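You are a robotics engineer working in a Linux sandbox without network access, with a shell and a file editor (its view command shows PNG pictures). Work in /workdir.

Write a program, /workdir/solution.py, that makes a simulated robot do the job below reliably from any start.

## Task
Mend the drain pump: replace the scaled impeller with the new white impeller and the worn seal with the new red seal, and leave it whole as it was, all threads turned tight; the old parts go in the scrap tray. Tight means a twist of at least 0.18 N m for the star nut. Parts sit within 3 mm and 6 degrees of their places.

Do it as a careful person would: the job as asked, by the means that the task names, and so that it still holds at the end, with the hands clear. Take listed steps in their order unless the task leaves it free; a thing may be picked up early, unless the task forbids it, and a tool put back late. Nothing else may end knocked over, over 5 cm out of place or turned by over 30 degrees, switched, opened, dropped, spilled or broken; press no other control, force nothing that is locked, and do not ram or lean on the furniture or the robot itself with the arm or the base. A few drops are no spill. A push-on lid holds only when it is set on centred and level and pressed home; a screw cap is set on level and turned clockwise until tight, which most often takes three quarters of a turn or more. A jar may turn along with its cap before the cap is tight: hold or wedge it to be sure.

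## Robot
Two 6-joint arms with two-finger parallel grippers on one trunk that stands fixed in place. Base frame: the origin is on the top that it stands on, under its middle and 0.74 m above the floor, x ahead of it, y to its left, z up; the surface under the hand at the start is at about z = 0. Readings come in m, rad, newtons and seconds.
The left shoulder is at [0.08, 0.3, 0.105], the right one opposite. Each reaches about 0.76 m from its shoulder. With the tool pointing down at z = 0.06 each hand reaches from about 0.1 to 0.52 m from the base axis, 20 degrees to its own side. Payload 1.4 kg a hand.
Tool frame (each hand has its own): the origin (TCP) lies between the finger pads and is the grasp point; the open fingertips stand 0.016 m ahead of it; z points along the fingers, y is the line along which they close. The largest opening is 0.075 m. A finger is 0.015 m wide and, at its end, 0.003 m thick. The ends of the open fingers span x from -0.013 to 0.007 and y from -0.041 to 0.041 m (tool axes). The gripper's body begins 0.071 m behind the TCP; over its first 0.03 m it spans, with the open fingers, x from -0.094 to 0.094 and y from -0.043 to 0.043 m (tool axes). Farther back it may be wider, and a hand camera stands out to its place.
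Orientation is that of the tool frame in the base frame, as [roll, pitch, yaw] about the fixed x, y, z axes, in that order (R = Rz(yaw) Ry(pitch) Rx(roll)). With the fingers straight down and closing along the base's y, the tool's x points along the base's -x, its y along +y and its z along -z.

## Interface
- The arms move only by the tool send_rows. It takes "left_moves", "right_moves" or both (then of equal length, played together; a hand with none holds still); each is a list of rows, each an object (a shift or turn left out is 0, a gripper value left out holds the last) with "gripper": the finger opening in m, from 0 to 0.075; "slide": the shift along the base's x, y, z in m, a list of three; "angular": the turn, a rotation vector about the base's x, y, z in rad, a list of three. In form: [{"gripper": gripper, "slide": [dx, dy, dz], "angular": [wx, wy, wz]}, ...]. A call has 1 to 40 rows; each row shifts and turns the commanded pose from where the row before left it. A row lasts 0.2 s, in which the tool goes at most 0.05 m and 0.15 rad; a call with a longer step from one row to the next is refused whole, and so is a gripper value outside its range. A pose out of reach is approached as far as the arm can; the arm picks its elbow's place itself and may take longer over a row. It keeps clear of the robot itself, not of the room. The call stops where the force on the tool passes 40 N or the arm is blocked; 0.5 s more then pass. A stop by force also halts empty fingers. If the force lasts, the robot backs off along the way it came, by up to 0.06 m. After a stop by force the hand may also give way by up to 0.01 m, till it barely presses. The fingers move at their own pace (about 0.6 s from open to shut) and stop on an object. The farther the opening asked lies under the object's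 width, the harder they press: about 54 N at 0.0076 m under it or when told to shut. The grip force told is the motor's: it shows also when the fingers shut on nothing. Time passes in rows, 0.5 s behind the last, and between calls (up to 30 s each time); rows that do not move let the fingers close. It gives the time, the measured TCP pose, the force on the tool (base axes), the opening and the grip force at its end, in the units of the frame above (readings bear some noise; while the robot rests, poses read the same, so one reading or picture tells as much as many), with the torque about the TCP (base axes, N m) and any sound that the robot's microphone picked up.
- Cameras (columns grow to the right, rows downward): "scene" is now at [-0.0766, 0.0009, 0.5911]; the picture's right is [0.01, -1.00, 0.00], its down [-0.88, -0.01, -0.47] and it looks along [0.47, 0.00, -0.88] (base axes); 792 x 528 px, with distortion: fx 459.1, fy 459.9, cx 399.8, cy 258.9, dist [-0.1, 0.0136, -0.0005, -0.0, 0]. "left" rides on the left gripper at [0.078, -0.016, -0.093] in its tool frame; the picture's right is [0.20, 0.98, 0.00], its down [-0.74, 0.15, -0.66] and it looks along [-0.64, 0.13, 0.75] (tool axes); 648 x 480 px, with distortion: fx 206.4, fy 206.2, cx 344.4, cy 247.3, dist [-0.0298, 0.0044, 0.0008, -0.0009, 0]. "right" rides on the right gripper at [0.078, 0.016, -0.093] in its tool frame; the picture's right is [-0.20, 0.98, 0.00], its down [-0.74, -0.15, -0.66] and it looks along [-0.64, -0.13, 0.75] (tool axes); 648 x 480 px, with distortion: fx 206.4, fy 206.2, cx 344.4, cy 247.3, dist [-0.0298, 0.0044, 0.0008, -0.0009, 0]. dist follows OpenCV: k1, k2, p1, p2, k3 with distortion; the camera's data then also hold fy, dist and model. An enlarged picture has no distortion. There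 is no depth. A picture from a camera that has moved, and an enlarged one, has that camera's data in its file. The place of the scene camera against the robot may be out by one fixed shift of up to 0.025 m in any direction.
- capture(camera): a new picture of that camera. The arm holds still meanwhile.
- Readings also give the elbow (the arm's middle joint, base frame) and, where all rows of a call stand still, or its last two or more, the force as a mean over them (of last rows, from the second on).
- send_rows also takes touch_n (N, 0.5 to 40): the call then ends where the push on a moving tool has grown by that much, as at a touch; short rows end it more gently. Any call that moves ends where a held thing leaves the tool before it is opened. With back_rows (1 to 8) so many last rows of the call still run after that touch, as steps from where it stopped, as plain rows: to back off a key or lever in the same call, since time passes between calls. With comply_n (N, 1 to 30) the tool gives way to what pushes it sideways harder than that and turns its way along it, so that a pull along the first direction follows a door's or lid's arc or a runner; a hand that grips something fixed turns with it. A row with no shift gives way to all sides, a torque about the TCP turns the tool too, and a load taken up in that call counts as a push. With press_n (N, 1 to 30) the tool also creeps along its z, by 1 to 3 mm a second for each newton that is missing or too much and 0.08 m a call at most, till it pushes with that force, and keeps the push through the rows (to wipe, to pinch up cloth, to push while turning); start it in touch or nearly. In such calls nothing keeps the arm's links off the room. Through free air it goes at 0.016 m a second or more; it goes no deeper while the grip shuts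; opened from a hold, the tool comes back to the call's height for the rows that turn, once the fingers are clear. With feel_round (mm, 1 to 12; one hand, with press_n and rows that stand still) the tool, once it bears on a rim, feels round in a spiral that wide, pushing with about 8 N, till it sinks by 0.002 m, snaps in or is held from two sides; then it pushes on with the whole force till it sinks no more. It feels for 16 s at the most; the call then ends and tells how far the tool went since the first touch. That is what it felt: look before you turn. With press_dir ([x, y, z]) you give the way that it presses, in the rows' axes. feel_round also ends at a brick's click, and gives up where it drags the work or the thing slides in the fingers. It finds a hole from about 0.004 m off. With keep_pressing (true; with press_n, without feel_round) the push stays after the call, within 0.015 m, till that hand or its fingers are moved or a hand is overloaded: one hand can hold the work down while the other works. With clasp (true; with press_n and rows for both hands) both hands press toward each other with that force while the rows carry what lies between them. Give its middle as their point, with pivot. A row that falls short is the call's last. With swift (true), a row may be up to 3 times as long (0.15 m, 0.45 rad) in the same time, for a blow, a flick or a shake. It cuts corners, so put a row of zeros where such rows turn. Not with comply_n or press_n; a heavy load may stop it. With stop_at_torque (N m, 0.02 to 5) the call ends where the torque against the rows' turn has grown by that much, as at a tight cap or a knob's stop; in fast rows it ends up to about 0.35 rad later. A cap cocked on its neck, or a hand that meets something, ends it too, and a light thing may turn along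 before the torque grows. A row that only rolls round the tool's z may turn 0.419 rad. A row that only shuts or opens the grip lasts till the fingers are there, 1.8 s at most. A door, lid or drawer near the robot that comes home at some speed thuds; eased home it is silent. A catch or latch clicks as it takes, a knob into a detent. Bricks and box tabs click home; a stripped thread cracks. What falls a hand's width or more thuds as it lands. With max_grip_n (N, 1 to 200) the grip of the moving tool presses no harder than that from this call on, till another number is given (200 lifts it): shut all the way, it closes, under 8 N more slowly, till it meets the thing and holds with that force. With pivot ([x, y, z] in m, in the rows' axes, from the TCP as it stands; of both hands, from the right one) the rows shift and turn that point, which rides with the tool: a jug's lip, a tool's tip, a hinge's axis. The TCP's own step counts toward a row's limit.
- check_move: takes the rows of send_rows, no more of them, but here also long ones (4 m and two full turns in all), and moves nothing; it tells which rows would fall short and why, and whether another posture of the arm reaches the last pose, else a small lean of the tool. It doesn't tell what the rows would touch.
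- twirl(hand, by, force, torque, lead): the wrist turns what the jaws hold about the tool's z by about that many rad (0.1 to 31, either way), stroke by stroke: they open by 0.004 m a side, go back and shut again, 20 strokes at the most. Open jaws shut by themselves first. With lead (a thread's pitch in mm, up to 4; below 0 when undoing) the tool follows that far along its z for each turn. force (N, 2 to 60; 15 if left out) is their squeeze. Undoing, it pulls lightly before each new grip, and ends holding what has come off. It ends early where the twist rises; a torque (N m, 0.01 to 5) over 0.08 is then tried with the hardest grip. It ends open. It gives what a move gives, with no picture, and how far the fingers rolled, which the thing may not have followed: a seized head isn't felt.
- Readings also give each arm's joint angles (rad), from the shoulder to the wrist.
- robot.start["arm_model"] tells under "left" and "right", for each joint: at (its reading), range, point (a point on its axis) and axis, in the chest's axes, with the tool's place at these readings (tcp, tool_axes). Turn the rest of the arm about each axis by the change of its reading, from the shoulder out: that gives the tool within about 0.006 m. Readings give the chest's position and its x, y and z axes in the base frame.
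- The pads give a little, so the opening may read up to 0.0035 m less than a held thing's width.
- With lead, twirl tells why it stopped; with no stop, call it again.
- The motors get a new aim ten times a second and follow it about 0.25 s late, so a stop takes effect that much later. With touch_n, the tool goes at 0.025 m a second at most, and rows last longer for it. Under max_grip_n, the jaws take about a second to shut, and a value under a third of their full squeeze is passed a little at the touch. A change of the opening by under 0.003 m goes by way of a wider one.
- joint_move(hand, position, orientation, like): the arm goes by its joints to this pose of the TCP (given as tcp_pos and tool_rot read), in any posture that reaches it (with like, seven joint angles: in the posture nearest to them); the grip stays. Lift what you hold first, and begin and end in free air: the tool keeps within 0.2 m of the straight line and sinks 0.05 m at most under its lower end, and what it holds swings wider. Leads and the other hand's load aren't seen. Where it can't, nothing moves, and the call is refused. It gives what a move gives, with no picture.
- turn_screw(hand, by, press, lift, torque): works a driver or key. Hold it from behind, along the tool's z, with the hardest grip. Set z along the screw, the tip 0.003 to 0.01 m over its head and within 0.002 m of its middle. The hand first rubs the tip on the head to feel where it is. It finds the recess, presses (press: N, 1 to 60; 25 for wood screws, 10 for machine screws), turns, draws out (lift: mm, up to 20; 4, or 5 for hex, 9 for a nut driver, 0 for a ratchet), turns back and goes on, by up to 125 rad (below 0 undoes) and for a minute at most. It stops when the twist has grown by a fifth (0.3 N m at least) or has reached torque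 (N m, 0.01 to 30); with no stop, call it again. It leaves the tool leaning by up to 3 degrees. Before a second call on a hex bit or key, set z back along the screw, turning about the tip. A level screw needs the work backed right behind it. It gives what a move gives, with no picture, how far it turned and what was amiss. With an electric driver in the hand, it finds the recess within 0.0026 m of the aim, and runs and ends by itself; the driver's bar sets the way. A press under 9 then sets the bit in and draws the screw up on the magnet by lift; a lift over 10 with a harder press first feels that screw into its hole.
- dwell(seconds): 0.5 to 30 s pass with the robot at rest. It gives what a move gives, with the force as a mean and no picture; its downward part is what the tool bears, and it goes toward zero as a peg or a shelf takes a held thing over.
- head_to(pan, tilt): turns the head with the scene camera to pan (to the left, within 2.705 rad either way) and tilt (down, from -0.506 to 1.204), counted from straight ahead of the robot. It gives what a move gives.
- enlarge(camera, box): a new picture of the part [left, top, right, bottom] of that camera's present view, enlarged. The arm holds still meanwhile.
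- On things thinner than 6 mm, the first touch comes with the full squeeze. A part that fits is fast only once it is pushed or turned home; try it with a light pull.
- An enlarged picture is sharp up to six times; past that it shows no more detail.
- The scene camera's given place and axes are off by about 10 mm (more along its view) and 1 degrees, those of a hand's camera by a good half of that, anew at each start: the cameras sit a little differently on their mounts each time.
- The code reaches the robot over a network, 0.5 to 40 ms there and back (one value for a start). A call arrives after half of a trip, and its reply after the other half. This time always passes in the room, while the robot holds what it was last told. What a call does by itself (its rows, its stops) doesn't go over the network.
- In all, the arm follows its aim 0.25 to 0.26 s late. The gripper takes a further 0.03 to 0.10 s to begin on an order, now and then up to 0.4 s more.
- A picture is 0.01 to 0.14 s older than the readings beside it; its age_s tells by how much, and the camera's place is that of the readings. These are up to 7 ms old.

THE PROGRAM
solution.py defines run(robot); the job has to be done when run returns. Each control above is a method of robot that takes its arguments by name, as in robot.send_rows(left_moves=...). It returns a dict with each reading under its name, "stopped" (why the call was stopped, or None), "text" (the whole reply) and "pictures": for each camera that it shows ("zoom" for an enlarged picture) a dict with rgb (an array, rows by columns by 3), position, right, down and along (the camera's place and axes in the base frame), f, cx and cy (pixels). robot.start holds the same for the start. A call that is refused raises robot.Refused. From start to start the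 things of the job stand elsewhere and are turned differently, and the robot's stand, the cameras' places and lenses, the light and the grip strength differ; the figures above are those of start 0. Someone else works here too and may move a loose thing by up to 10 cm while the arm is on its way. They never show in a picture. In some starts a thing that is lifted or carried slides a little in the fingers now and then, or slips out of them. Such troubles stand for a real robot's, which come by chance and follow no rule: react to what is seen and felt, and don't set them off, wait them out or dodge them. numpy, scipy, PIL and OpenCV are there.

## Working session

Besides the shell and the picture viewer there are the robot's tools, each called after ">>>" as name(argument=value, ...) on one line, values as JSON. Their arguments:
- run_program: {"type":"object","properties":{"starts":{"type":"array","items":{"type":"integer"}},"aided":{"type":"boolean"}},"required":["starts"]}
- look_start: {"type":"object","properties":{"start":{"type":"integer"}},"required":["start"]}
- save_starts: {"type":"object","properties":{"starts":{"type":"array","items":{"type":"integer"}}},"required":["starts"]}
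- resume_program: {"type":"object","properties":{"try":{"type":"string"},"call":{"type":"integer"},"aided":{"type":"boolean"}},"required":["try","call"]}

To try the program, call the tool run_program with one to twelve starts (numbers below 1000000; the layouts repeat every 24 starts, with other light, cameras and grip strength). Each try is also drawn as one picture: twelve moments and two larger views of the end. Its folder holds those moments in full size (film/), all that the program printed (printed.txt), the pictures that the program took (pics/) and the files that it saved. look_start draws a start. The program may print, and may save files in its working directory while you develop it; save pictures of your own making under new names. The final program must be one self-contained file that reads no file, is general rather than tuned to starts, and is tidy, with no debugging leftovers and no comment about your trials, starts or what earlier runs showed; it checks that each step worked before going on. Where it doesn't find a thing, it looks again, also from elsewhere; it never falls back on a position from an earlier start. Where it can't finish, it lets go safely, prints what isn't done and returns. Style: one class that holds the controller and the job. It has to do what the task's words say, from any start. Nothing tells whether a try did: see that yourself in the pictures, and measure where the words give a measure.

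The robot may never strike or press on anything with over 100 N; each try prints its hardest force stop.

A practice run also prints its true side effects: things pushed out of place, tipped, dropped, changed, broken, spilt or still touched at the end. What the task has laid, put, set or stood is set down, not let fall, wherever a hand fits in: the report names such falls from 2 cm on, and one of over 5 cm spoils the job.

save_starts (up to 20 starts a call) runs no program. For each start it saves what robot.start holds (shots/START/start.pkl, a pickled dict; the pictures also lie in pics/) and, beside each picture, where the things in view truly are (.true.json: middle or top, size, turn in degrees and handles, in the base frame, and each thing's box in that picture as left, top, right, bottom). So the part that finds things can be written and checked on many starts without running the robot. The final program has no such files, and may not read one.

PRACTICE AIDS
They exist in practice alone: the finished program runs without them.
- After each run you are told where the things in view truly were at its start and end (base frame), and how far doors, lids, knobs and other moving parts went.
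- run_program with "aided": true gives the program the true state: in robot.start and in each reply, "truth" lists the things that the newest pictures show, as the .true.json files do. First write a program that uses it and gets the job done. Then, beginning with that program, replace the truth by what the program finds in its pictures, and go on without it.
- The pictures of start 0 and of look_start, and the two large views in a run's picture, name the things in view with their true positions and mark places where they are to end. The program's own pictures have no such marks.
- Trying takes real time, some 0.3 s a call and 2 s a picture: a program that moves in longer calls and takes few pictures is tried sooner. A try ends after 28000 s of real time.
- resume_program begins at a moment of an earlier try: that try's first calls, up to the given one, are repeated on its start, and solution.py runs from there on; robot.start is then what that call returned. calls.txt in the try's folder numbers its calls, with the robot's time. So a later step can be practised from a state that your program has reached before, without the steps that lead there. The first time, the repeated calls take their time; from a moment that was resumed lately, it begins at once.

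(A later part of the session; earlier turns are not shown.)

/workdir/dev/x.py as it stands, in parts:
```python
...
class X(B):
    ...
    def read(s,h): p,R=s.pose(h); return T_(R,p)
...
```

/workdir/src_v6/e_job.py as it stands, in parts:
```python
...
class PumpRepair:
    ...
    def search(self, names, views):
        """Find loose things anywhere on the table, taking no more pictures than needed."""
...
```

>>> run_program(starts=[58,59,60,61,62,63,64,65,66,67,68,69], aided=true)

```text
start 58: the program ran to its end; ended at 744 s after 414 calls; force stops 0; side effects: none; picture: runs/021_start58/film.png
truly, at the start (base frame, m): white impeller middle [0.081, -0.075, 0.027], turned -155.0 degrees; red seal middle [0.31, -0.295, 0.021], turned -89.0 degrees; pump housing middle [0.167, 0.05, 0.091], turned -90.0 degrees; clamp ring middle [0.2, 0.05, 0.097], turned -90.0 degrees; star nut middle [0.243, 0.05, 0.105], turned -90.0 degrees; star nut middle [0.156, 0.1, 0.105], turned -90.0 degrees; star nut middle [0.156, 0.0, 0.105], turned -90.0 degrees; worn seal middle [0.185, 0.05, 0.058], turned -90.0 degrees; scrap top [0.212, 0.377, 0.004], turned -93.0 degrees; spares block middle [0.309, -0.263, 0.011], turned -89.0 degrees; bench meter middle [0.49, -0.41, 0.045], turned -90.0 degrees; scrap tray middle [0.212, 0.377, 0.015], turned -93.0 degrees; second bench meter range knob middle [0.363, -0.471, 0.05], turned to 0.0 degrees (shut 0.0, open 180.0); pump leaflet middle [0.419, 0.065, 0.133], turned -86.0 degrees; notebook middle [0.505, -0.694, 0.007], turned -95.0 degrees
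truly, at the end (base frame, m): white impeller middle [0.2, 0.054, 0.069], turned -127.0 degrees; red seal middle [0.31, -0.295, 0.021], turned -89.0 degrees; pump housing middle [0.375, 0.496, 0.019], turned -30.0 degrees; clamp ring middle [0.08, 0.53, 0.009], turned 53.0 degrees; star nut middle [0.183, 0.187, 0.013], turned 29.0 degrees; star nut middle [0.351, 0.381, 0.013], turned 29.0 degrees; star nut middle [0.186, -0.09, 0.013], turned -86.0 degrees; scaled impeller middle [0.208, 0.348, 0.031], turned 48.0 degrees; worn seal middle [0.213, 0.409, 0.007], turned -23.0 degrees; scrap top [0.207, 0.379, 0.004], turned -93.0 degrees; scrap tray middle [0.207, 0.379, 0.015], turned -93.0 degrees; second bench meter range knob middle [0.363, -0.471, 0.05], turned to 0.0 degrees (shut 0.0, open 180.0); spares block middle [0.309, -0.263, 0.011], turned -89.0 degrees; bench meter middle [0.49, -0.41, 0.045], turned -90.0 degrees; door lock middle [0.135, -0.845, 0.01], turned -82.0 degrees; notebook middle [0.505, -0.694, 0.007], turned -95.0 degrees
truly, parts that move: second bench meter range knob turns from 0 (shut) to 180 (open) degrees: 0 at the start, 0 to 0 on the way, 0 at the end
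Stopped because the white impeller is nowhere to be seen. Not done: fit the white impeller, fit the red seal, fit the housing, fit the clamp ring, screw on the first nut, screw on the second nut, screw on the third nut, tighten the first nut, tighten the second nut, tighten the third nut, clear the hands.

start 59: the program ran to its end; ended at 909 s after 496 calls; force stops 0; side effects: none; picture: runs/021_start59/film.png
truly, at the start (base frame, m): white impeller middle [0.059, -0.143, 0.027], turned -34.0 degrees; red seal middle [0.24, -0.222, 0.021], turned -97.0 degrees; pump housing middle [0.167, 0.05, 0.091], turned -90.0 degrees; clamp ring middle [0.2, 0.05, 0.097], turned -90.0 degrees; star nut middle [0.243, 0.05, 0.105], turned -90.0 degrees; star nut middle [0.156, 0.1, 0.105], turned -90.0 degrees; star nut middle [0.156, 0.0, 0.105], turned -90.0 degrees; scrap top [0.264, 0.251, 0.004], turned -98.0 degrees; bench meter middle [0.49, -0.41, 0.045], turned -90.0 degrees; second bench meter range knob middle [0.363, -0.471, 0.05], turned to 0.0 degrees (shut 0.0, open 180.0); scrap tray middle [0.264, 0.251, 0.015], turned -98.0 degrees; spares block middle [0.244, -0.19, 0.011], turned -97.0 degrees; pump leaflet middle [0.478, 0.051, 0.133], turned -94.0 degrees; notebook middle [0.505, -0.694, 0.007], turned -95.0 degrees
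truly, at the end (base frame, m): white impeller middle [0.185, 0.05, 0.053], turned -12.0 degrees; red seal middle [0.192, -0.067, 0.016], turned -131.0 degrees; pump housing middle [0.29, 0.387, 0.028], turned -109.0 degrees; clamp ring middle [0.196, 0.532, 0.009], turned 53.0 degrees; star nut middle [0.311, 0.399, 0.013], turned -3.0 degrees; star nut middle [0.167, -0.087, 0.013], turned -8.0 degrees; star nut middle [0.28, 0.465, 0.013], turned 78.0 degrees; scaled impeller middle [0.262, 0.219, 0.031], turned -46.0 degrees; worn seal middle [0.268, 0.28, 0.007], turned -94.0 degrees; scrap top [0.265, 0.255, 0.004], turned -97.0 degrees; second bench meter range knob middle [0.363, -0.471, 0.05], turned to 0.0 degrees (shut 0.0, open 180.0); scrap tray middle [0.265, 0.255, 0.015], turned -97.0 degrees; bench meter middle [0.49, -0.41, 0.045], turned -90.0 degrees; spares block middle [0.244, -0.19, 0.011], turned -97.0 degrees; door lock middle [0.135, -0.845, 0.01], turned -82.0 degrees; notebook middle [0.505, -0.694, 0.007], turned -95.0 degrees
truly, parts that move: second bench meter range knob turns from 0 (shut) to 180 (open) degrees: 0 at the start, 0 to 0 on the way, 0 at the end
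Stopped because the red seal is nowhere to be seen. Not done: fit the red seal, fit the housing, fit the clamp ring, screw on the first nut, screw on the second nut, screw on the third nut, tighten the first nut, tighten the second nut, tighten the third nut, clear the hands.

start 60: the program ran to its end; ended at 1048 s after 652 calls; force stops 0; side effects: none; picture: runs/021_start60/film.png
truly, at the start (base frame, m): white impeller middle [0.232, -0.255, 0.027], turned -52.0 degrees; red seal middle [0.192, -0.091, 0.021], turned -73.0 degrees; pump housing middle [0.167, 0.15, 0.091], turned -90.0 degrees; clamp ring middle [0.2, 0.15, 0.097], turned -90.0 degrees; star nut middle [0.243, 0.15, 0.105], turned -90.0 degrees; star nut middle [0.156, 0.2, 0.105], turned -90.0 degrees; star nut middle [0.156, 0.1, 0.105], turned -90.0 degrees; scrap top [0.185, 0.476, 0.004], turned -57.0 degrees; second bench meter range knob middle [0.363, -0.371, 0.05], turned to 0.0 degrees (shut 0.0, open 180.0); bench meter middle [0.49, -0.31, 0.045], turned -90.0 degrees; pump leaflet middle [0.47, 0.25, 0.133], turned -104.0 degrees; scrap tray middle [0.185, 0.476, 0.015], turned -57.0 degrees; spares block middle [0.182, -0.06, 0.011], turned -73.0 degrees; notebook middle [0.505, -0.594, 0.007], turned -95.0 degrees
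truly, at the end (base frame, m): white impeller middle [0.185, 0.15, 0.053], turned -70.0 degrees; red seal middle [0.156, 0.104, 0.028], turned -102.0 degrees; pump housing middle [0.32, 0.442, 0.019], turned -58.0 degrees; clamp ring middle [0.323, 0.543, 0.009], turned 53.0 degrees; star nut middle [0.375, -0.186, 0.013], turned 137.0 degrees; star nut middle [0.248, 0.024, 0.013], turned -38.0 degrees; star nut middle [0.242, 0.326, 0.013], turned 105.0 degrees; scaled impeller middle [0.16, 0.512, 0.031], turned 29.0 degrees; worn seal middle [0.2, 0.452, 0.007], turned -41.0 degrees; scrap top [0.179, 0.48, 0.004], turned -57.0 degrees; scrap tray middle [0.179, 0.48, 0.015], turned -57.0 degrees; second bench meter range knob middle [0.363, -0.37, 0.05], turned to 0.0 degrees (shut 0.0, open 180.0); door lock middle [0.135, -0.745, 0.01], turned -82.0 degrees; notebook middle [0.505, -0.594, 0.007], turned -95.0 degrees; bench meter middle [0.491, -0.31, 0.045], turned -90.0 degrees; pump leaflet middle [0.47, 0.25, 0.133], turned -104.0 degrees
truly, parts that move: second bench meter range knob turns from 0 (shut) to 180 (open) degrees: 0 at the start, 0 to 0 on the way, 0 at the end; brown mailer left inner wall turns from 90 (shut) to 0 (open) degrees: 0 at the start, 0 to 0 on the way, 0 at the end; brown mailer left wall top turns from 90 (shut) to 0 (open) degrees: 0 at the start, 0 to 0 on the way, 0 at the end
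Stopped because the red seal is nowhere to be seen. Not done: fit the red seal, fit the housing, fit the clamp ring, screw on the first nut, screw on the second nut, screw on the third nut, tighten the first nut, tighten the second nut, tighten the third nut, clear the hands.

start 61: the program ran to its end; ended at 2083 s after 1028 calls; force stops 0; side effects: none; picture: runs/021_start61/film.png
truly, at the start (base frame, m): white impeller middle [0.204, -0.233, 0.027], turned 120.0 degrees; red seal middle [0.269, -0.392, 0.021], turned -52.0 degrees; pump housing middle [0.167, -0.05, 0.091], turned -90.0 degrees; clamp ring middle [0.2, -0.05, 0.097], turned -90.0 degrees; star nut middle [0.243, -0.05, 0.105], turned -90.0 degrees; star nut middle [0.156, 0.0, 0.105], turned -90.0 degrees; star nut middle [0.156, -0.1, 0.105], turned -90.0 degrees; worn seal middle [0.185, -0.05, 0.058], turned -90.0 degrees; scrap top [0.224, 0.197, 0.004], turned -83.0 degrees; spares block middle [0.25, -0.367, 0.011], turned -52.0 degrees; scrap tray middle [0.224, 0.197, 0.015], turned -83.0 degrees; pump leaflet middle [0.467, -0.097, 0.133], turned -83.0 degrees; second bench meter range knob middle [0.363, -0.571, 0.05], turned to 0.0 degrees (shut 0.0, open 180.0); bench meter middle [0.49, -0.51, 0.045], turned -90.0 degrees
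truly, at the end (base frame, m): pump housing middle [0.166, -0.05, 0.092], turned -90.0 degrees; clamp ring middle [0.199, -0.05, 0.097], turned -90.0 degrees; star nut middle [0.358, -0.19, 0.013], turned -10.0 degrees; star nut middle [0.243, -0.05, 0.105], turned 119.0 degrees; star nut middle [0.241, -0.188, 0.013], turned -65.0 degrees; scaled impeller middle [0.224, 0.231, 0.02], turned -146.0 degrees; worn seal middle [0.227, 0.165, 0.007], turned -173.0 degrees; scrap top [0.219, 0.196, 0.004], turned -83.0 degrees; second bench meter range knob middle [0.363, -0.571, 0.05], turned to 0.0 degrees (shut 0.0, open 180.0); spares block middle [0.25, -0.366, 0.011], turned -51.0 degrees; bench meter middle [0.49, -0.51, 0.045], turned -90.0 degrees; scrap tray middle [0.219, 0.196, 0.015], turned -83.0 degrees
truly, parts that move: second bench meter range knob turns from 0 (shut) to 180 (open) degrees: 0 at the start, 0 to 0 on the way, 0 at the end
Stopped because the second nut does not stay in one place. Not done: screw on the second nut, screw on the third nut, tighten the first nut, tighten the second nut, tighten the third nut, clear the hands.

start 62: the program ran to its end; ended at 565 s after 302 calls; force stops 0; side effects: dp old seal was dropped, not set down; picture: runs/021_start62/film.png
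truly, at the start (base frame, m): white impeller middle [0.171, -0.01, 0.027], turned 178.0 degrees; red seal middle [0.265, -0.214, 0.021], turned -92.0 degrees; pump housing middle [0.167, 0.15, 0.091], turned -90.0 degrees; clamp ring middle [0.2, 0.15, 0.097], turned -90.0 degrees; star nut middle [0.243, 0.15, 0.105], turned -90.0 degrees; star nut middle [0.156, 0.2, 0.105], turned -90.0 degrees; star nut middle [0.156, 0.1, 0.105], turned -90.0 degrees; scrap top [0.175, 0.494, 0.004], turned -64.0 degrees; second bench meter range knob middle [0.363, -0.371, 0.05], turned to 0.0 degrees (shut 0.0, open 180.0); bench meter middle [0.49, -0.31, 0.045], turned -90.0 degrees; pump leaflet middle [0.464, 0.264, 0.133], turned -104.0 degrees; spares block middle [0.266, -0.182, 0.011], turned -92.0 degrees; scrap tray middle [0.175, 0.494, 0.015], turned -64.0 degrees; notebook middle [0.505, -0.594, 0.007], turned -95.0 degrees
truly, at the end (base frame, m): white impeller middle [0.171, -0.01, 0.027], turned 178.0 degrees; red seal middle [0.265, -0.214, 0.021], turned -92.0 degrees; pump housing middle [0.305, 0.386, 0.031], turned 25.0 degrees; clamp ring middle [0.336, 0.556, 0.009], turned 53.0 degrees; star nut middle [0.286, 0.009, 0.013], turned -49.0 degrees; star nut middle [0.249, 0.33, 0.013], turned 9.0 degrees; star nut middle [0.153, -0.087, 0.013], turned -47.0 degrees; scaled impeller middle [0.185, 0.15, 0.053], turned -90.0 degrees; worn seal middle [0.222, 0.439, 0.024], turned -32.0 degrees; scrap top [0.175, 0.494, 0.004], turned -64.0 degrees; scrap tray middle [0.175, 0.494, 0.015], turned -64.0 degrees; second bench meter range knob middle [0.363, -0.371, 0.05], turned to 0.0 degrees (shut 0.0, open 180.0); door lock middle [0.135, -0.745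, 0.01], turned -82.0 degrees; notebook middle [0.505, -0.594, 0.007], turned -95.0 degrees; spares block middle [0.266, -0.182, 0.011], turned -92.0 degrees; pump leaflet middle [0.464, 0.264, 0.133], turned -104.0 degrees
truly, parts that move: second bench meter range knob turns from 0 (shut) to 180 (open) degrees: 0 at the start, 0 to 0 on the way, 0 at the end; brown mailer left inner wall turns from 90 (shut) to 0 (open) degrees: 0 at the start, 0 to 0 on the way, 0 at the end; brown mailer left wall top turns from 90 (shut) to 0 (open) degrees: 0 at the start, 0 to 0 on the way, 0 at the end
Stopped because the worn seal is nowhere to be seen. Not done: scrap the worn seal, scrap the scaled impeller, fit the white impeller, fit the red seal, fit the housing, fit the clamp ring, screw on the first nut, screw on the second nut, screw on the third nut, tighten the first nut, tighten the second nut, tighten the third nut, clear the hands.

start 63: the program ran to its end; ended at 688 s after 386 calls; force stops 0; side effects: none; picture: runs/021_start63/film.png
truly, at the start (base frame, m): white impeller middle [0.289, -0.027, 0.027], turned -131.0 degrees; red seal middle [0.256, -0.524, 0.021], turned -75.0 degrees; pump housing middle [0.167, -0.15, 0.091], turned -90.0 degrees; clamp ring middle [0.2, -0.15, 0.097], turned -90.0 degrees; star nut middle [0.243, -0.15, 0.105], turned -90.0 degrees; star nut middle [0.156, -0.1, 0.105], turned -90.0 degrees; star nut middle [0.156, -0.2, 0.105], turned -90.0 degrees; worn seal middle [0.185, -0.15, 0.058], turned -90.0 degrees; scrap top [0.264, 0.138, 0.004], turned -61.0 degrees; pump leaflet middle [0.498, -0.223, 0.133], turned -96.0 degrees; scrap tray middle [0.264, 0.138, 0.015], turned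 -61.0 degrees; spares block middle [0.248, -0.493, 0.011], turned -75.0 degrees; bench meter middle [0.49, -0.61, 0.045], turned -90.0 degrees
truly, at the end (base frame, m): white impeller middle [0.173, -0.16, 0.069], turned -121.0 degrees; red seal middle [0.256, -0.524, 0.021], turned -75.0 degrees; pump housing middle [0.14, 0.063, 0.031], turned -32.0 degrees; clamp ring middle [0.133, -0.572, 0.009], turned 111.0 degrees; star nut middle [0.322, -0.199, 0.013], turned 7.0 degrees; star nut middle [0.178, -0.004, 0.013], turned -81.0 degrees; star nut middle [0.25, -0.293, 0.013], turned -132.0 degrees; scaled impeller middle [0.247, 0.171, 0.031], turned -83.0 degrees; worn seal middle [0.279, 0.113, 0.007], turned 44.0 degrees; scrap top [0.264, 0.138, 0.004], turned -61.0 degrees; spares block middle [0.248, -0.493, 0.011], turned -75.0 degrees; second bench meter range knob middle [0.363, -0.671, 0.05], turned to 0.0 degrees (shut 0.0, open 180.0); bench meter middle [0.49, -0.61, 0.045], turned -90.0 degrees; scrap tray middle [0.264, 0.138, 0.015], turned -61.0 degrees; pump leaflet middle [0.498, -0.223, 0.133], turned -96.0 degrees
truly, parts that move: second bench meter range knob turns from 0 (shut) to 180 (open) degrees: 0 at the start, 0 to 0 on the way, 0 at the end
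Stopped because the white impeller is nowhere to be seen. Not done: fit the white impeller, fit the red seal, fit the housing, fit the clamp ring, screw on the first nut, screw on the second nut, screw on the third nut, tighten the first nut, tighten the second nut, tighten the third nut, clear the hands.

start 64: the program ran to its end; ended at 558 s after 305 calls; force stops 0; side effects: none; picture: runs/021_start64/film.png
truly, at the start (base frame, m): white impeller middle [0.337, -0.19, 0.027], turned 72.0 degrees; red seal middle [0.174, -0.225, 0.021], turned -115.0 degrees; pump housing middle [0.167, 0.05, 0.091], turned -90.0 degrees; clamp ring middle [0.2, 0.05, 0.097], turned -90.0 degrees; star nut middle [0.243, 0.05, 0.105], turned -90.0 degrees; star nut middle [0.156, 0.1, 0.105], turned -90.0 degrees; star nut middle [0.156, 0.0, 0.105], turned -90.0 degrees; scrap top [0.278, 0.341, 0.004], turned -72.0 degrees; scrap tray middle [0.278, 0.341, 0.015], turned -72.0 degrees; bench meter middle [0.49, -0.41, 0.045], turned -90.0 degrees; second bench meter range knob middle [0.363, -0.471, 0.05], turned to 0.0 degrees (shut 0.0, open 180.0); spares block middle [0.188, -0.196, 0.011], turned -115.0 degrees; pump leaflet middle [0.502, -0.004, 0.133], turned -85.0 degrees; notebook middle [0.505, -0.694, 0.007], turned -95.0 degrees
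truly, at the end (base frame, m): white impeller middle [0.337, -0.19, 0.027], turned 72.0 degrees; red seal middle [0.174, -0.225, 0.021], turned -115.0 degrees; pump housing middle [0.439, 0.335, 0.031], turned -4.0 degrees; clamp ring middle [0.22, 0.535, 0.009], turned 25.0 degrees; star nut middle [0.282, 0.188, 0.013], turned -68.0 degrees; star nut middle [0.211, 0.189, 0.013], turned -10.0 degrees; star nut middle [0.151, -0.085, 0.013], turned -107.0 degrees; scaled impeller middle [0.185, 0.05, 0.053], turned -90.0 degrees; worn seal middle [0.194, 0.046, 0.063], turned -93.0 degrees; scrap top [0.278, 0.341, 0.004], turned -72.0 degrees; second bench meter range knob middle [0.363, -0.471, 0.05], turned to 0.0 degrees (shut 0.0, open 180.0); scrap tray middle [0.278, 0.341, 0.015], turned -72.0 degrees; bench meter middle [0.49, -0.41, 0.045], turned -90.0 degrees; spares block middle [0.188, -0.196, 0.011], turned -115.0 degrees; door lock middle [0.135, -0.845, 0.01], turned -82.0 degrees; notebook middle [0.505, -0.694, 0.007], turned -95.0 degrees
truly, parts that move: second bench meter range knob turns from 0 (shut) to 180 (open) degrees: 0 at the start, 0 to 0 on the way, 0 at the end
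Stopped because the worn seal is nowhere to be seen. Not done: scrap the worn seal, scrap the scaled impeller, fit the white impeller, fit the red seal, fit the housing, fit the clamp ring, screw on the first nut, screw on the second nut, screw on the third nut, tighten the first nut, tighten the second nut, tighten the third nut, clear the hands.

start 65: the program ran to its end; ended at 2001 s after 1132 calls; force stops 0; side effects: dp old impeller was dropped, not set down; picture: runs/021_start65/film.png
truly, at the start (base frame, m): white impeller middle [0.281, -0.17, 0.027], turned 27.0 degrees; red seal middle [0.225, -0.313, 0.021], turned -89.0 degrees; pump housing middle [0.167, -0.05, 0.091], turned -90.0 degrees; clamp ring middle [0.2, -0.05, 0.097], turned -90.0 degrees; star nut middle [0.243, -0.05, 0.105], turned -90.0 degrees; star nut middle [0.156, 0.0, 0.105], turned -90.0 degrees; star nut middle [0.156, -0.1, 0.105], turned -90.0 degrees; worn seal middle [0.185, -0.05, 0.058], turned -90.0 degrees; scrap top [0.22, 0.195, 0.004], turned -123.0 degrees; spares block middle [0.225, -0.281, 0.011], turned -89.0 degrees; scrap tray middle [0.22, 0.195, 0.015], turned -123.0 degrees; pump leaflet middle [0.492, -0.125, 0.133], turned -97.0 degrees; second bench meter range knob middle [0.363, -0.571, 0.05], turned to 0.0 degrees (shut 0.0, open 180.0); bench meter middle [0.49, -0.51, 0.045], turned -90.0 degrees
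truly, at the end (base frame, m): red seal middle [0.185, -0.05, 0.058], turned -80.0 degrees; pump housing middle [0.167, -0.05, 0.091], turned -90.0 degrees; clamp ring middle [0.2, -0.05, 0.097], turned -91.0 degrees; star nut middle [0.243, -0.05, 0.105], turned -81.0 degrees; star nut middle [0.156, 0.0, 0.105], turned -86.0 degrees; star nut middle [0.156, -0.1, 0.105], turned 13.0 degrees; scaled impeller middle [0.206, 0.168, 0.031], turned -61.0 degrees; worn seal middle [0.237, 0.224, 0.007], turned -18.0 degrees; second bench meter range knob middle [0.363, -0.571, 0.05], turned to 0.0 degrees (shut 0.0, open 180.0); spares block middle [0.213, -0.282, 0.011], turned -89.0 degrees; bench meter middle [0.49, -0.51, 0.045], turned -90.0 degrees; scrap tray middle [0.221, 0.198, 0.015], turned -123.0 degrees
truly, parts that move: second bench meter range knob turns from 0 (shut) to 180 (open) degrees: 0 at the start, 0 to 0 on the way, 0 at the end

start 66: the program ran to its end; ended at 630 s after 335 calls; force stops 0; side effects: dp old seal was dropped, not set down; picture: runs/021_start66/film.png
truly, at the start (base frame, m): white impeller middle [0.228, -0.15, 0.027], turned -4.0 degrees; red seal middle [0.123, -0.086, 0.021], turned -109.0 degrees; pump housing middle [0.167, 0.15, 0.091], turned -90.0 degrees; clamp ring middle [0.2, 0.15, 0.097], turned -90.0 degrees; star nut middle [0.243, 0.15, 0.105], turned -90.0 degrees; star nut middle [0.156, 0.2, 0.105], turned -90.0 degrees; star nut middle [0.156, 0.1, 0.105], turned -90.0 degrees; worn seal middle [0.185, 0.15, 0.058], turned -90.0 degrees; scrap top [0.149, 0.489, 0.004], turned -69.0 degrees; second bench meter range knob middle [0.363, -0.371, 0.05], turned to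 0.0 degrees (shut 0.0, open 180.0); bench meter middle [0.49, -0.31, 0.045], turned -90.0 degrees; pump leaflet middle [0.435, 0.156, 0.133], turned -100.0 degrees; scrap tray middle [0.149, 0.489, 0.015], turned -69.0 degrees; notebook middle [0.505, -0.594, 0.007], turned -95.0 degrees; spares block middle [0.133, -0.056, 0.011], turned -109.0 degrees
truly, at the end (base frame, m): white impeller middle [0.228, -0.15, 0.027], turned -4.0 degrees; red seal middle [0.123, -0.086, 0.021], turned -109.0 degrees; pump housing middle [0.087, 0.655, 0.031], turned 111.0 degrees; clamp ring middle [0.352, 0.528, 0.009], turned -33.0 degrees; star nut middle [0.291, 0.304, 0.012], turned 157.0 degrees; star nut middle [0.295, 0.432, 0.013], turned 60.0 degrees; star nut middle [0.235, 0.336, 0.013], turned 11.0 degrees; scaled impeller middle [0.185, 0.15, 0.053], turned -90.0 degrees; worn seal middle [0.186, 0.464, 0.007], turned -34.0 degrees; scrap top [0.149, 0.489, 0.004], turned -69.0 degrees; scrap tray middle [0.149, 0.489, 0.015], turned -69.0 degrees; second bench meter range knob middle [0.363, -0.371, 0.05], turned to 0.0 degrees (shut 0.0, open 180.0); door lock middle [0.135, -0.745, 0.01], turned -82.0 degrees; notebook middle [0.505, -0.594, 0.007], turned -95.0 degrees; bench meter middle [0.49, -0.31, 0.045], turned -90.0 degrees; brown mailer left inner wall middle [0.097, -0.86, 0.002], turned to 0.0 degrees (shut 90.0, open 0.0)
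truly, parts that move: second bench meter range knob turns from 0 (shut) to 180 (open) degrees: 0 at the start, 0 to 0 on the way, 0 at the end; brown mailer left inner wall turns from 90 (shut) to 0 (open) degrees: 0 at the start, 0 to 0 on the way, 0 at the end; brown mailer left wall top turns from 90 (shut) to 0 (open) degrees: 0 at the start, 0 to 0 on the way, 0 at the end
Stopped because the worn seal is nowhere to be seen. Not done: scrap the worn seal, scrap the scaled impeller, fit the white impeller, fit the red seal, fit the housing, fit the clamp ring, screw on the first nut, screw on the second nut, screw on the third nut, tighten the first nut, tighten the second nut, tighten the third nut, clear the hands.

start 67: the program ran to its end; ended at 740 s after 454 calls; force stops 0; side effects: none; picture: runs/021_start67/film.png
truly, at the start (base frame, m): white impeller middle [0.314, -0.096, 0.027], turned -84.0 degrees; red seal middle [0.118, -0.159, 0.021], turned -68.0 degrees; pump housing middle [0.167, 0.1, 0.091], turned -90.0 degrees; clamp ring middle [0.2, 0.1, 0.097], turned -90.0 degrees; star nut middle [0.243, 0.1, 0.105], turned -90.0 degrees; star nut middle [0.156, 0.15, 0.105], turned -90.0 degrees; star nut middle [0.156, 0.05, 0.105], turned -90.0 degrees; worn seal middle [0.185, 0.1, 0.058], turned -90.0 degrees; scrap top [0.235, 0.35, 0.004], turned -106.0 degrees; bench meter middle [0.49, -0.36, 0.045], turned -90.0 degrees; second bench meter range knob middle [0.363, -0.421, 0.05], turned to 0.0 degrees (shut 0.0, open 180.0); pump leaflet middle [0.484, 0.11, 0.133], turned -94.0 degrees; scrap tray middle [0.235, 0.35, 0.015], turned -106.0 degrees; spares block middle [0.107, -0.129, 0.011], turned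 -68.0 degrees; notebook middle [0.505, -0.644, 0.007], turned -95.0 degrees
truly, at the end (base frame, m): white impeller middle [0.185, 0.1, 0.053], turned -71.0 degrees; red seal middle [0.185, 0.1, 0.059], turned -78.0 degrees; pump housing middle [0.347, 0.193, 0.019], turned 103.0 degrees; clamp ring middle [0.071, 0.532, 0.009], turned 111.0 degrees; star nut middle [0.213, -0.039, 0.013], turned -146.0 degrees; star nut middle [0.24, 0.522, 0.013], turned 29.0 degrees; scaled impeller middle [0.225, 0.322, 0.031], turned 23.0 degrees; worn seal middle [0.242, 0.379, 0.007], turned -51.0 degrees; scrap top [0.231, 0.354, 0.004], turned -106.0 degrees; scrap tray middle [0.231, 0.354, 0.015], turned -106.0 degrees; second bench meter range knob middle [0.363, -0.421, 0.05], turned to 0.0 degrees (shut 0.0, open 180.0); door lock middle [0.135, -0.795, 0.01], turned -82.0 degrees; bench meter middle [0.49, -0.36, 0.045], turned -90.0 degrees; notebook middle [0.505, -0.644, 0.007], turned -95.0 degrees; spares block middle [0.107, -0.129, 0.011], turned -68.0 degrees; brown mailer left inner wall middle [0.097, -0.91, 0.002], turned to 0.0 degrees (shut 90.0, open 0.0)
truly, parts that move: second bench meter range knob turns from 0 (shut) to 180 (open) degrees: 0 at the start, 0 to 0 on the way, 0 at the end; brown mailer left inner wall turns from 90 (shut) to 0 (open) degrees: 0 at the start, 0 to 0 on the way, 0 at the end
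Stopped because the fingers missed the housing. Not done: fit the housing, fit the clamp ring, screw on the first nut, screw on the second nut, screw on the third nut, tighten the first nut, tighten the second nut, tighten the third nut, clear the hands.

start 68: the program ran to its end; ended at 1359 s after 668 calls; force stops 0; side effects: dp old seal was dropped, not set down; picture: runs/021_start68/film.png
truly, at the start (base frame, m): white impeller middle [0.276, 0.155, 0.027], turned -97.0 degrees; red seal middle [0.168, -0.179, 0.021], turned -87.0 degrees; pump housing middle [0.167, 0.15, 0.091], turned -90.0 degrees; clamp ring middle [0.2, 0.15, 0.097], turned -90.0 degrees; star nut middle [0.243, 0.15, 0.105], turned -90.0 degrees; star nut middle [0.156, 0.2, 0.105], turned -90.0 degrees; star nut middle [0.156, 0.1, 0.105], turned -90.0 degrees; worn seal middle [0.185, 0.15, 0.058], turned -90.0 degrees; scrap top [0.135, 0.499, 0.004], turned -60.0 degrees; second bench meter range knob middle [0.363, -0.371, 0.05], turned to 0.0 degrees (shut 0.0, open 180.0); bench meter middle [0.49, -0.31, 0.045], turned -90.0 degrees; pump leaflet middle [0.454, 0.129, 0.133], turned -97.0 degrees; spares block middle [0.166, -0.147, 0.011], turned -87.0 degrees; scrap tray middle [0.135, 0.499, 0.015], turned -60.0 degrees; notebook middle [0.505, -0.594, 0.007], turned -95.0 degrees
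truly, at the end (base frame, m): white impeller middle [0.276, 0.155, 0.027], turned -97.0 degrees; red seal middle [0.168, -0.179, 0.021], turned -87.0 degrees; pump housing middle [0.221, 0.372, 0.031], turned -61.0 degrees; clamp ring middle [0.334, 0.516, 0.009], turned -4.0 degrees; star nut middle [0.19, -0.002, 0.013], turned -48.0 degrees; star nut middle [0.261, 0.308, 0.013], turned 30.0 degrees; star nut middle [0.309, 0.417, 0.013], turned 48.0 degrees; scaled impeller middle [0.185, 0.15, 0.053], turned -90.0 degrees; worn seal middle [0.179, 0.475, 0.007], turned -25.0 degrees; scrap top [0.135, 0.499, 0.004], turned -60.0 degrees; scrap tray middle [0.135, 0.499, 0.015], turned -60.0 degrees; second bench meter range knob middle [0.363, -0.371, 0.05], turned to 0.0 degrees (shut 0.0, open 180.0); door lock middle [0.135, -0.745, 0.01], turned -82.0 degrees; notebook middle [0.505, -0.594, 0.007], turned -95.0 degrees; bench meter middle [0.49, -0.31, 0.045], turned -90.0 degrees; spares block middle [0.166, -0.147, 0.011], turned -87.0 degrees
truly, parts that move: second bench meter range knob turns from 0 (shut) to 180 (open) degrees: 0 at the start, 0 to 0 on the way, 0 at the end; brown mailer left inner wall turns from 90 (shut) to 0 (open) degrees: 0 at the start, 0 to 0 on the way, 0 at the end; brown mailer left wall top turns from 90 (shut) to 0 (open) degrees: 0 at the start, 0 to 0 on the way, 0 at the end
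Stopped because the worn seal does not stay in one place. Not done: scrap the worn seal, scrap the scaled impeller, fit the white impeller, fit the red seal, fit the housing, fit the clamp ring, screw on the first nut, screw on the second nut, screw on the third nut, tighten the first nut, tighten the second nut, tighten the third nut, clear the hands.

start 69: the program ran to its end; ended at 310 s after 157 calls; force stops 0; side effects: none; picture: runs/021_start69/film.png
truly, at the start (base frame, m): white impeller middle [0.198, -0.01, 0.027], turned 51.0 degrees; red seal middle [0.144, -0.167, 0.021], turned -104.0 degrees; pump housing middle [0.167, 0.15, 0.091], turned -90.0 degrees; clamp ring middle [0.2, 0.15, 0.097], turned -90.0 degrees; star nut middle [0.243, 0.15, 0.105], turned -90.0 degrees; star nut middle [0.156, 0.2, 0.105], turned -90.0 degrees; star nut middle [0.156, 0.1, 0.105], turned -90.0 degrees; scrap top [0.222, 0.382, 0.004], turned -95.0 degrees; second bench meter range knob middle [0.363, -0.371, 0.05], turned to 0.0 degrees (shut 0.0, open 180.0); bench meter middle [0.49, -0.31, 0.045], turned -90.0 degrees; scrap tray middle [0.222, 0.382, 0.015], turned -95.0 degrees; pump leaflet middle [0.456, 0.199, 0.133], turned -83.0 degrees; spares block middle [0.152, -0.136, 0.011], turned -104.0 degrees; notebook middle [0.505, -0.594, 0.007], turned -95.0 degrees
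truly, at the end (base frame, m): white impeller middle [0.198, -0.01, 0.027], turned 51.0 degrees; red seal middle [0.144, -0.167, 0.021], turned -104.0 degrees; pump housing middle [0.166, 0.15, 0.091], turned -90.0 degrees; clamp ring middle [0.199, 0.15, 0.097], turned -90.0 degrees; star nut middle [0.279, 0.008, 0.013], turned 0.0 degrees; star nut middle [0.293, 0.298, 0.013], turned -38.0 degrees; star nut middle [0.156, 0.1, 0.105], turned -90.0 degrees; scrap top [0.222, 0.382, 0.004], turned -95.0 degrees; scrap tray middle [0.222, 0.382, 0.015], turned -95.0 degrees; second bench meter range knob middle [0.363, -0.371, 0.05], turned to 0.0 degrees (shut 0.0, open 180.0); door lock middle [0.135, -0.745, 0.01], turned -82.0 degrees; notebook middle [0.505, -0.594, 0.007], turned -95.0 degrees; brown mailer left inner wall middle [0.097, -0.86, 0.002], turned to 0.0 degrees (shut 90.0, open 0.0); bench meter middle [0.49, -0.31, 0.045], turned -90.0 degrees; pump leaflet middle [0.456, 0.199, 0.133], turned -83.0 degrees; spares block middle [0.152, -0.136, 0.011], turned -104.0 degrees
truly, parts that move: second bench meter range knob turns from 0 (shut) to 180 (open) degrees: 0 at the start, 0 to 0 on the way, 0 at the end; brown mailer left inner wall turns from 90 (shut) to 0 (open) degrees: 0 at the start, 0 to 0 on the way, 0 at the end
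Stopped because the second nut is out of reach. Not done: take off the second nut, take off the third nut, take off the clamp ring, take off the housing, scrap the worn seal, scrap the scaled impeller, fit the white impeller, fit the red seal, fit the housing, fit the clamp ring, screw on the first nut, screw on the second nut, screw on the third nut, tighten the first nut, tighten the second nut, tighten the third nut, clear the hands.
```

```bash
cd /workdir; cat > dev/drops.py <<'E'
import pickle,sys,glob,re,numpy as np
for d in sorted(glob.glob('/workdir/runs/'+sys.argv[1]+'*')):
    L=pickle.load(open(d+'/log.pkl','rb')); base=pickle.load(open(d+'/end.pkl','rb'))['base']; lines=open(d+'/out.txt').read().split('\n'); print('##',d[-11:],lines[-2])
    for i,x in enumerate(lines):
        if 'slipped out' in x and 'MISHAP' in x:
            n=int(x.split('/')[0]); t=[y for y in lines[max(0,i-3):i] if 'TEST DROP' in y]
            nxt=next((k for k in range(i+1,len(lines)) if '=====' in lines[k] or 'slipped out' in lines[k] and 'MISHAP' in lines[k]),len(lines)); seg=lines[i+1:nxt]
            tr=[re.search('TRUE.*',y).group(0) for y in seg if 'TRUE' in y and 'tray' not in y]
            ms=[re.sub(r".*MISHAP \w+\('(.*)'\).*",r'\1',y) for y in seg if 'MISHAP' in y or 'GIVE' in y]
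            print('  ',n,re.sub(' +',' ',t[0].split('DROP')[1]) if t else 'REAL','|',tr[0] if tr else '','|',[m[:45] for m in ms][:7])
E
python3 dev/drops.py 021
```

```text
## 021_start58 414/744 END real 1186
   235 REAL | TRUE [166, 51, 92] yaw -89.0 tilt 0 | []
   252  housing 17 27 [ 252.5 438.4 185. ] | TRUE [134, 543, 20] yaw 26.0 tilt 113 | []
   366  white impeller 17 18 [ 186.4 49.5 129.5] | TRUE [200, 54, 69] yaw -127.0 tilt 65 | ['411/732 GIVE UP the white impeller is nowhere']
## 021_start59 496/909 END real 1434
   230  housing 8 21 [ 293. 214.9 185. ] | TRUE [290, 387, 28] yaw -109.0 tilt 107 | ['the housing does not stay in one place']
   458  red seal 13 24 [197.5 -43.1 185. ] | TRUE [192, -67, 16] yaw -131.0 tilt 31 | ['493/898 GIVE UP the red seal is nowhere to be']
## 021_start60 652/1048 END real 1628
   65  first nut 13 19 [ 259.8 8.3 185. ] | TRUE [156, 100, 105] yaw -90.0 tilt 0 | ['the right hand has come down on something']
   248  third nut 15 17 [ 247.3 307.9 108.9] | TRUE [249, 307, 13] yaw 20.0 tilt 0 | []
   318  housing 12 26 [ 267.7 272.7 185. ] | TRUE [312, 438, 20] yaw -47.0 tilt 107 | ['the fingers missed the housing']
   611  red seal 17 25 [ 184.6 137.3 185. ] | TRUE [156, 104, 28] yaw -102.0 tilt 150 | ['649/1037 GIVE UP the red seal is nowhere to b']
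## 021_start61 1028/2083 END real 2857
   72  first nut 7 15 [ 278.4 -186.8 185. ] | TRUE [325, -121, 13] yaw 133.0 tilt 90 | []
   258  clamp ring 10 32 [ 255.5 -223.2 185. ] | TRUE [267, -234, 9] yaw -169.0 tilt 0 | []
   301  housing 0 32 [186.1 -49.8 164. ] | TRUE [167, -50, 92] yaw -90.0 tilt 0 | []
   373  scaled impeller 5 17 [ 195.1 21.3 185. ] | TRUE [259, 82, 17] yaw 49.0 tilt 74 | ['the fingers missed the scaled impeller']
## 021_start62 302/565 END real 865
   262  worn seal 18 25 [ 203.5 453.5 185. ] | TRUE [222, 439, 24] yaw -32.0 tilt 39 | ['299/554 GIVE UP the worn seal is nowhere to b']
## 021_start63 386/688 END real 1089
   65  first nut 0 14 [ 241.5 -152.4 163.2] | TRUE [156, -100, 105] yaw -90.0 tilt 0 | []
   294 REAL | TRUE [185, -150, 53] yaw -100.0 tilt 0 | []
   338  white impeller 11 14 [ 184.2 -150.1 166.4] | TRUE [173, -160, 69] yaw -121.0 tilt 64 | ['383/678 GIVE UP the white impeller is nowhere']
## 021_start64 305/558 END real 857
   262  worn seal 2 20 [ 184.8 49.5 146. ] | TRUE [194, 46, 63] yaw -93.0 tilt 36 | ['302/547 GIVE UP the worn seal is nowhere to b']
## 021_start65 1132/2001 END real 2977
   256  worn seal 4 32 [185.7 -50. 185. ] | TRUE [185, -54, 65] yaw -94.0 tilt 20 | []
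   301  scaled impeller 13 14 [ 201.2 169.1 174.8] | TRUE [200, 165, 31] yaw -62.0 tilt 0 | []
   664 REAL | TRUE [344, -507, 13] yaw 29.0 tilt 180 | ['the third nut does not stay in one place', 'the third nut does not stay in one place']
## 021_start66 335/630 END real 983
   58  first nut 13 21 [ 290.6 415.2 185. ] | TRUE [235, 398, 13] yaw -177.0 tilt 180 | []
   143 REAL | TRUE [295, 434, 13] yaw 52.0 tilt 0 | []
   295  worn seal 18 26 [ 212.5 444.4 185. ] | TRUE [186, 464, 7] yaw -34.0 tilt 0 | ['332/620 GIVE UP the worn seal is nowhere to b']
## 021_start67 454/740 END real 1241
   190 REAL | TRUE [256, 220, 14] yaw -76.0 tilt 10 | []
   384  housing 11 27 [ 296.1 296.1 185. ] | TRUE [348, 191, 19] yaw 103.0 tilt 107 | ['the fingers missed the housing', 'the fingers missed the housing', 'the fingers missed the housing', 'the fingers missed the housing', 'the fingers missed the housing', '451/731 GIVE UP the fingers missed the housin']
## 021_start68 668/1359 END real 1755
   303  worn seal 21 27 [ 173.4 476.6 185. ] | TRUE [179, 475, 7] yaw -25.0 tilt 0 | ['the worn seal does not stay in one place', 'the worn seal does not stay in one place', 'the worn seal does not stay in one place', 'the worn seal does not stay in one place', 'the worn seal does not stay in one place', '665/1354 GIVE UP the worn seal does not stay ']
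## 021_start69 157/310 END real 518
   63  first nut 17 19 [ 271.9 7.9 108.5] | TRUE [276, 13, 13] yaw 1.0 tilt 0 | []
   146  second nut 8 29 [ 262. 274.6 185. ] | TRUE [293, 298, 13] yaw -38.0 tilt 90 | ['154/293 GIVE UP the second nut is out of reac']
```

```bash
cd /workdir && grep -v "pump q0.[789]" runs/021_start61/out.txt | sed -n '/screw on the second/,$p' | cut -c1-170 | head -40; echo; grep -v "pump q0.[789]" runs/021_start65/out.txt | sed -n '/scrap the scaled/,/fit the white/p' | cut -c1-170; grep -v "pump q0.[789]" runs/021_start65/out.txt | awk -F/ '$1>=660 && $1<=860' | grep -v "  way" | cut -c1-150 | head -70
```

```text
700/1104 ===== screw on the second nut
701/1104 plan second nut right -3.9 [ 0.  0. -2.]
704/1113   way 0.84 q0.76 c0.89 lean 1.57>1.56 [ 359.6 -202.7   11.2]
704/1113 relocate second nut 0.6168406 [ 62.5  28.6  12.7] TRUE [241, -188, 13] yaw -65.0 tilt 0
706/1122 plan second nut left -288.3 [-0.5 -0.5 -0.7]
709/1134 relocate second nut 0.66202164 [-124.3 -112.7  -12.9] TRUE [358, -190, 13] yaw -10.0 tilt 90
712/1147 plan second nut right -3.3 [ 0.   0.  -0.8]
716/1152 relocate second nut 0.37142846 [ 115.9  124.9    4.2] TRUE [241, -188, 13] yaw -65.0 tilt 0
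718/1152   way 0.76 q0.67 c0.77 lean 1.57>1.66 [ 353.  -203.8   11.9]
719/1152   way 0.53 q0.58 c0.55 lean 1.17>1.00 [  89.9  307.     7.5]
719/1152   way 0.49 q0.62 c0.60 lean 1.17>0.98 [  87.4  307.6    9.2]
720/1152 search second nut 0.4514973 [ 353.  -203.8   11.9]
723/1174 search second nut 0.3610223 [ 352.1 -187.4    1. ]
726/1182   way 0.80 q0.84 c0.89 lean 1.57>1.57 [ 357.6 -202.7   12.8]
726/1182 search second nut 0.6725876 [ 357.6 -202.7   12.8]
728/1191 plan second nut left -284.4 [-0.5 -0.5 -0.7]
731/1203 relocate second nut 0.6191173 [-121.3 -110.3  -13.9] TRUE [358, -190, 13] yaw -10.0 tilt 90
734/1216 plan second nut right -3.3 [ 0.   0.  -0.8]
738/1222 relocate second nut 0.34952804 [ 116.4  122.     2. ] TRUE [241, -188, 13] yaw -65.0 tilt 0
740/1222   way 0.78 q0.52 c0.30 lean 1.57>1.61 [ 348.1 -176.    12.6]
741/1222   way 0.55 q0.58 c0.43 lean 1.17>1.11 [  88.8  307.9    5.4]
742/1222   way 0.47 q0.54 c0.46 lean 1.57>1.68 [  83.7  400.7   11.9]
742/1222 search second nut 0.3994885 [ 355.1 -186.3    0.2]
745/1242 search second nut 0.4203879 [ 352.2 -186.8    2.4]
748/1250   way 0.84 q0.87 c0.90 lean 1.57>1.57 [ 357.7 -203.    12.4]
748/1250 search second nut 0.7170806 [ 357.7 -203.    12.4]
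748/1250 MISHAP LookupError('the second nut does not stay in one place') 
752/1262 plan second nut left -284.8 [-0.5 -0.5 -0.7]
755/1273 relocate second nut 0.63300496 [-120.9 -110.9  -13.7] TRUE [358, -190, 13] yaw -10.0 tilt 90
758/1286 plan second nut right -3.3 [ 0.   0.  -0.7]
762/1292 relocate second nut 0.38459277 [ 114.5  123.1    2.9] TRUE [241, -188, 13] yaw -65.0 tilt 0
764/1292   way 0.77 q0.71 c0.90 lean 1.57>1.59 [ 357.2 -203.7   12. ]
764/1292   way 0.72 q0.51 c0.54 lean 3.14>3.07 [ 356.1 -190.4   26.9]
766/1292 search second nut 0.5579123 [ 357.2 -203.7   12. ]
768/1311 plan second nut left -280.3 [-0.5 -0.6 -0.7]
771/1322 relocate second nut 0.62696284 [-122.3 -111.7  -13.4] TRUE [358, -190, 13] yaw -10.0 tilt 90
774/1335 plan second nut right -3.3 [ 0.   0.  -0.8]
778/1340 relocate second nut 0.36874086 [ 117.  125.    3.] TRUE [241, -188, 13] yaw -65.0 tilt 0
780/1340   way 0.82 q0.52 c0.30 lean 1.57>1.61 [ 347.9 -175.8   12.9]
780/1340   way 0.78 q0.60 c0.76 lean 1.57>1.67 [ 354.3 -204.    13.2]

290/526 ===== scrap the scaled impeller
291/526 plan scaled impeller left -18.2 [-0.  -0.1 -0. ]
298/541 held q0.91 moved [ 0.7  0.1  0.9 -0.2  0.7  0.4]
299/541 TEST DROP scaled impeller 13 14 [ 201.2  169.1  174.8]
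301/546 MISHAP LookupError('a part slipped out of the fingers') 
305/550   way 0.87 q0.86 c1.00 lean 0.00>0.01 [ 203.4  168.1    3.6]
305/550 relocate scaled impeller 0.8036105 [   2.6   -0.8 -109.6] TRUE [200, 165, 31] yaw -62.0 tilt 0
306/550 plan scaled impeller left -1.8 [ 0.  0.  0.]
309/557   way 0.85 q0.81 c1.00 lean 0.00>0.01 [ 203.2  168.     3.5]
309/557 relocate scaled impeller 0.746088 [-0.2 -0.1 -0. ] TRUE [200, 165, 31] yaw -62.0 tilt 0
311/561 standing q0.87 [-1.1 -0.2  0.2  0.7 -0.  -0.2]
313/562 standing q0.82 [-0.5 -0.3 -0.   0.7 -0.1  0. ]
317/567 held q0.84 moved [-0.8 -0.4  0.1  0.4  0.8 -0.1]
320/570 relocate scrap tray 0.9020538 [ 3.9  4.1 -2.2] TRUE [221, 198, 15] yaw -123.0 tilt 0
321/570 held q0.86 moved [ 0.  -0.1 -0.2  0.1  0.   0. ]
323/572 standing q1.00 [-0.2 -3.6 -2.1  0.3 -0.2  0.3]
331/579 set down scaled impeller [ 208.3  169.8    3.4] lag 5.2 [-0.6, 0.1, 5.7]
334/582 ===== fit the white impeller
662/1016 held q0.83 moved [-1.4  0.9 -0.2  0.8  2.5  0.7]
664/1022 short stopped in row 24 (right hand): the held thing left the tool; the commanded pose is now the measured one stopped in row 24 (right hand)
664/1022 MISHAP LookupError('a part slipped out of the fingers') 
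669/1025 relocate third nut 0.61641115 [  69.1 -230.3 -141.4] TRUE [344, -507, 13] yaw 29.0 tilt 180
670/1025 plan third nut right -286.7 [ 0.5 -0.6  0.7]
674/1037 relocate third nut 0.40939263 [-6.4  2.5  0.8] TRUE [344, -507, 13] yaw 29.0 tilt 180
678/1037 search third nut 0.5243365 [ 340.8 -505.    25.3]
681/1056 search third nut 0.22533295 [199.  -72.4  14.2]
683/1061 search third nut 0.00 None
688/1065 search third nut 0.549118 [ 340.9 -514.6   26. ]
692/1076 search third nut 0.49387673 [ 333.7 -513.3   24.4]
695/1085 search third nut 0.18915193 [ 348.6 -601.4   16.6]
697/1096 search third nut 0.00 None
700/1110 search third nut 0.00 None
703/1114 search third nut 0.48587108 [ 346.7 -489.2   26.1]
705/1120 search third nut 0.00 None
707/1124 search third nut 0.00 None
709/1128 search third nut 0.00 None
711/1137 search third nut 0.00 None
713/1147 plan third nut right -289.4 [ 0.6 -0.5  0.8]
717/1153 relocate third nut 0.4313533 [-4.3  1.9 -1.5] TRUE [344, -507, 13] yaw 29.0 tilt 180
721/1153 search third nut 0.5611685 [ 341.  -505.3   25. ]
722/1153 plan third nut right -289.5 [ 0.5 -0.6  0.7]
726/1173 relocate third nut 0.4003434 [-4.4 -6.1  0.1] TRUE [344, -507, 13] yaw 29.0 tilt 180
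730/1173 search third nut 0.5724879 [ 341.  -505.3   24.9]
731/1173 plan third nut right -289.6 [ 0.5 -0.6  0.7]
735/1193 relocate third nut 0.39731872 [-4.2 -6.8  0. ] TRUE [344, -507, 13] yaw 29.0 tilt 180
739/1193 search third nut 0.5409619 [ 340.8 -505.    25.2]
743/1213 search third nut 0.27357313 [235.5 -70.   24. ]
745/1221 search third nut 0.00 None
749/1225 search third nut 0.5476425 [ 340.5 -513.6   26.4]
753/1234 search third nut 0.43255538 [ 334.6 -513.3   24.2]
756/1243 search third nut 0.211892 [ 361.5 -605.6   12.1]
758/1254 search third nut 0.00 None
761/1268 search third nut 0.00 None
765/1272 search third nut 0.43987823 [ 347.7 -487.    26.8]
767/1281 search third nut 0.00 None
769/1285 search third nut 0.00 None
771/1289 search third nut 0.00 None
773/1297 search third nut 0.00 None
775/1307 plan third nut right -288.8 [ 0.6 -0.5  0.8]
779/1313 relocate third nut 0.44145477 [-3.4  1.  -2.1] TRUE [344, -507, 13] yaw 29.0 tilt 180
783/1313 search third nut 0.5463754 [ 340.8 -505.1   25.1]
788/1333 search third nut 0.27258807 [235.  -69.6  24.2]
790/1344 search third nut 0.00 None
795/1347 search third nut 0.56596076 [ 340.4 -512.7   27.2]
795/1347 MISHAP LookupError('the third nut does not stay in one place') 
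798/1357 plan third nut right -286.6 [ 0.6 -0.5  0.8]
802/1364 relocate third nut 0.43855348 [-4.1 -0.2 -2.7] TRUE [344, -507, 13] yaw 29.0 tilt 180
806/1364 search third nut 0.54202724 [ 340.8 -505.1   25.2]
810/1385 search third nut 0.2551787 [200.5 -73.3  14.2]
812/1394 search third nut 0.00 None
817/1397 search third nut 0.54472107 [ 340.4 -513.2   26.4]
821/1409 search third nut 0.40725604 [ 334.7 -513.5   24.1]
824/1418 search third nut 0.1963217 [ 366.6 -611.     7.8]
826/1429 search third nut 0.00 None
829/1443 search third nut 0.00 None
833/1447 search third nut 0.4923268 [ 347.2 -490.    26.2]
835/1455 search third nut 0.00 None
837/1460 search third nut 0.00 None
839/1464 search third nut 0.00 None
841/1472 search third nut 0.00 None
843/1482 plan third nut right -289.2 [ 0.6 -0.5  0.8]
847/1488 relocate third nut 0.43845773 [-3.4  0.3 -2.1] TRUE [344, -507, 13] yaw 29.0 tilt 180
851/1488 search third nut 0.5587751 [ 340.9 -505.2   25. ]
852/1488 plan third nut right -290.4 [ 0.5 -0.6  0.7]
856/1507 relocate third nut 0.40938133 [-3.5 -6.3 -0.3] TRUE [344, -507, 13] yaw 29.0 tilt 180
860/1507 search third nut 0.5650617 [ 340.5 -504.6   25.7]
```

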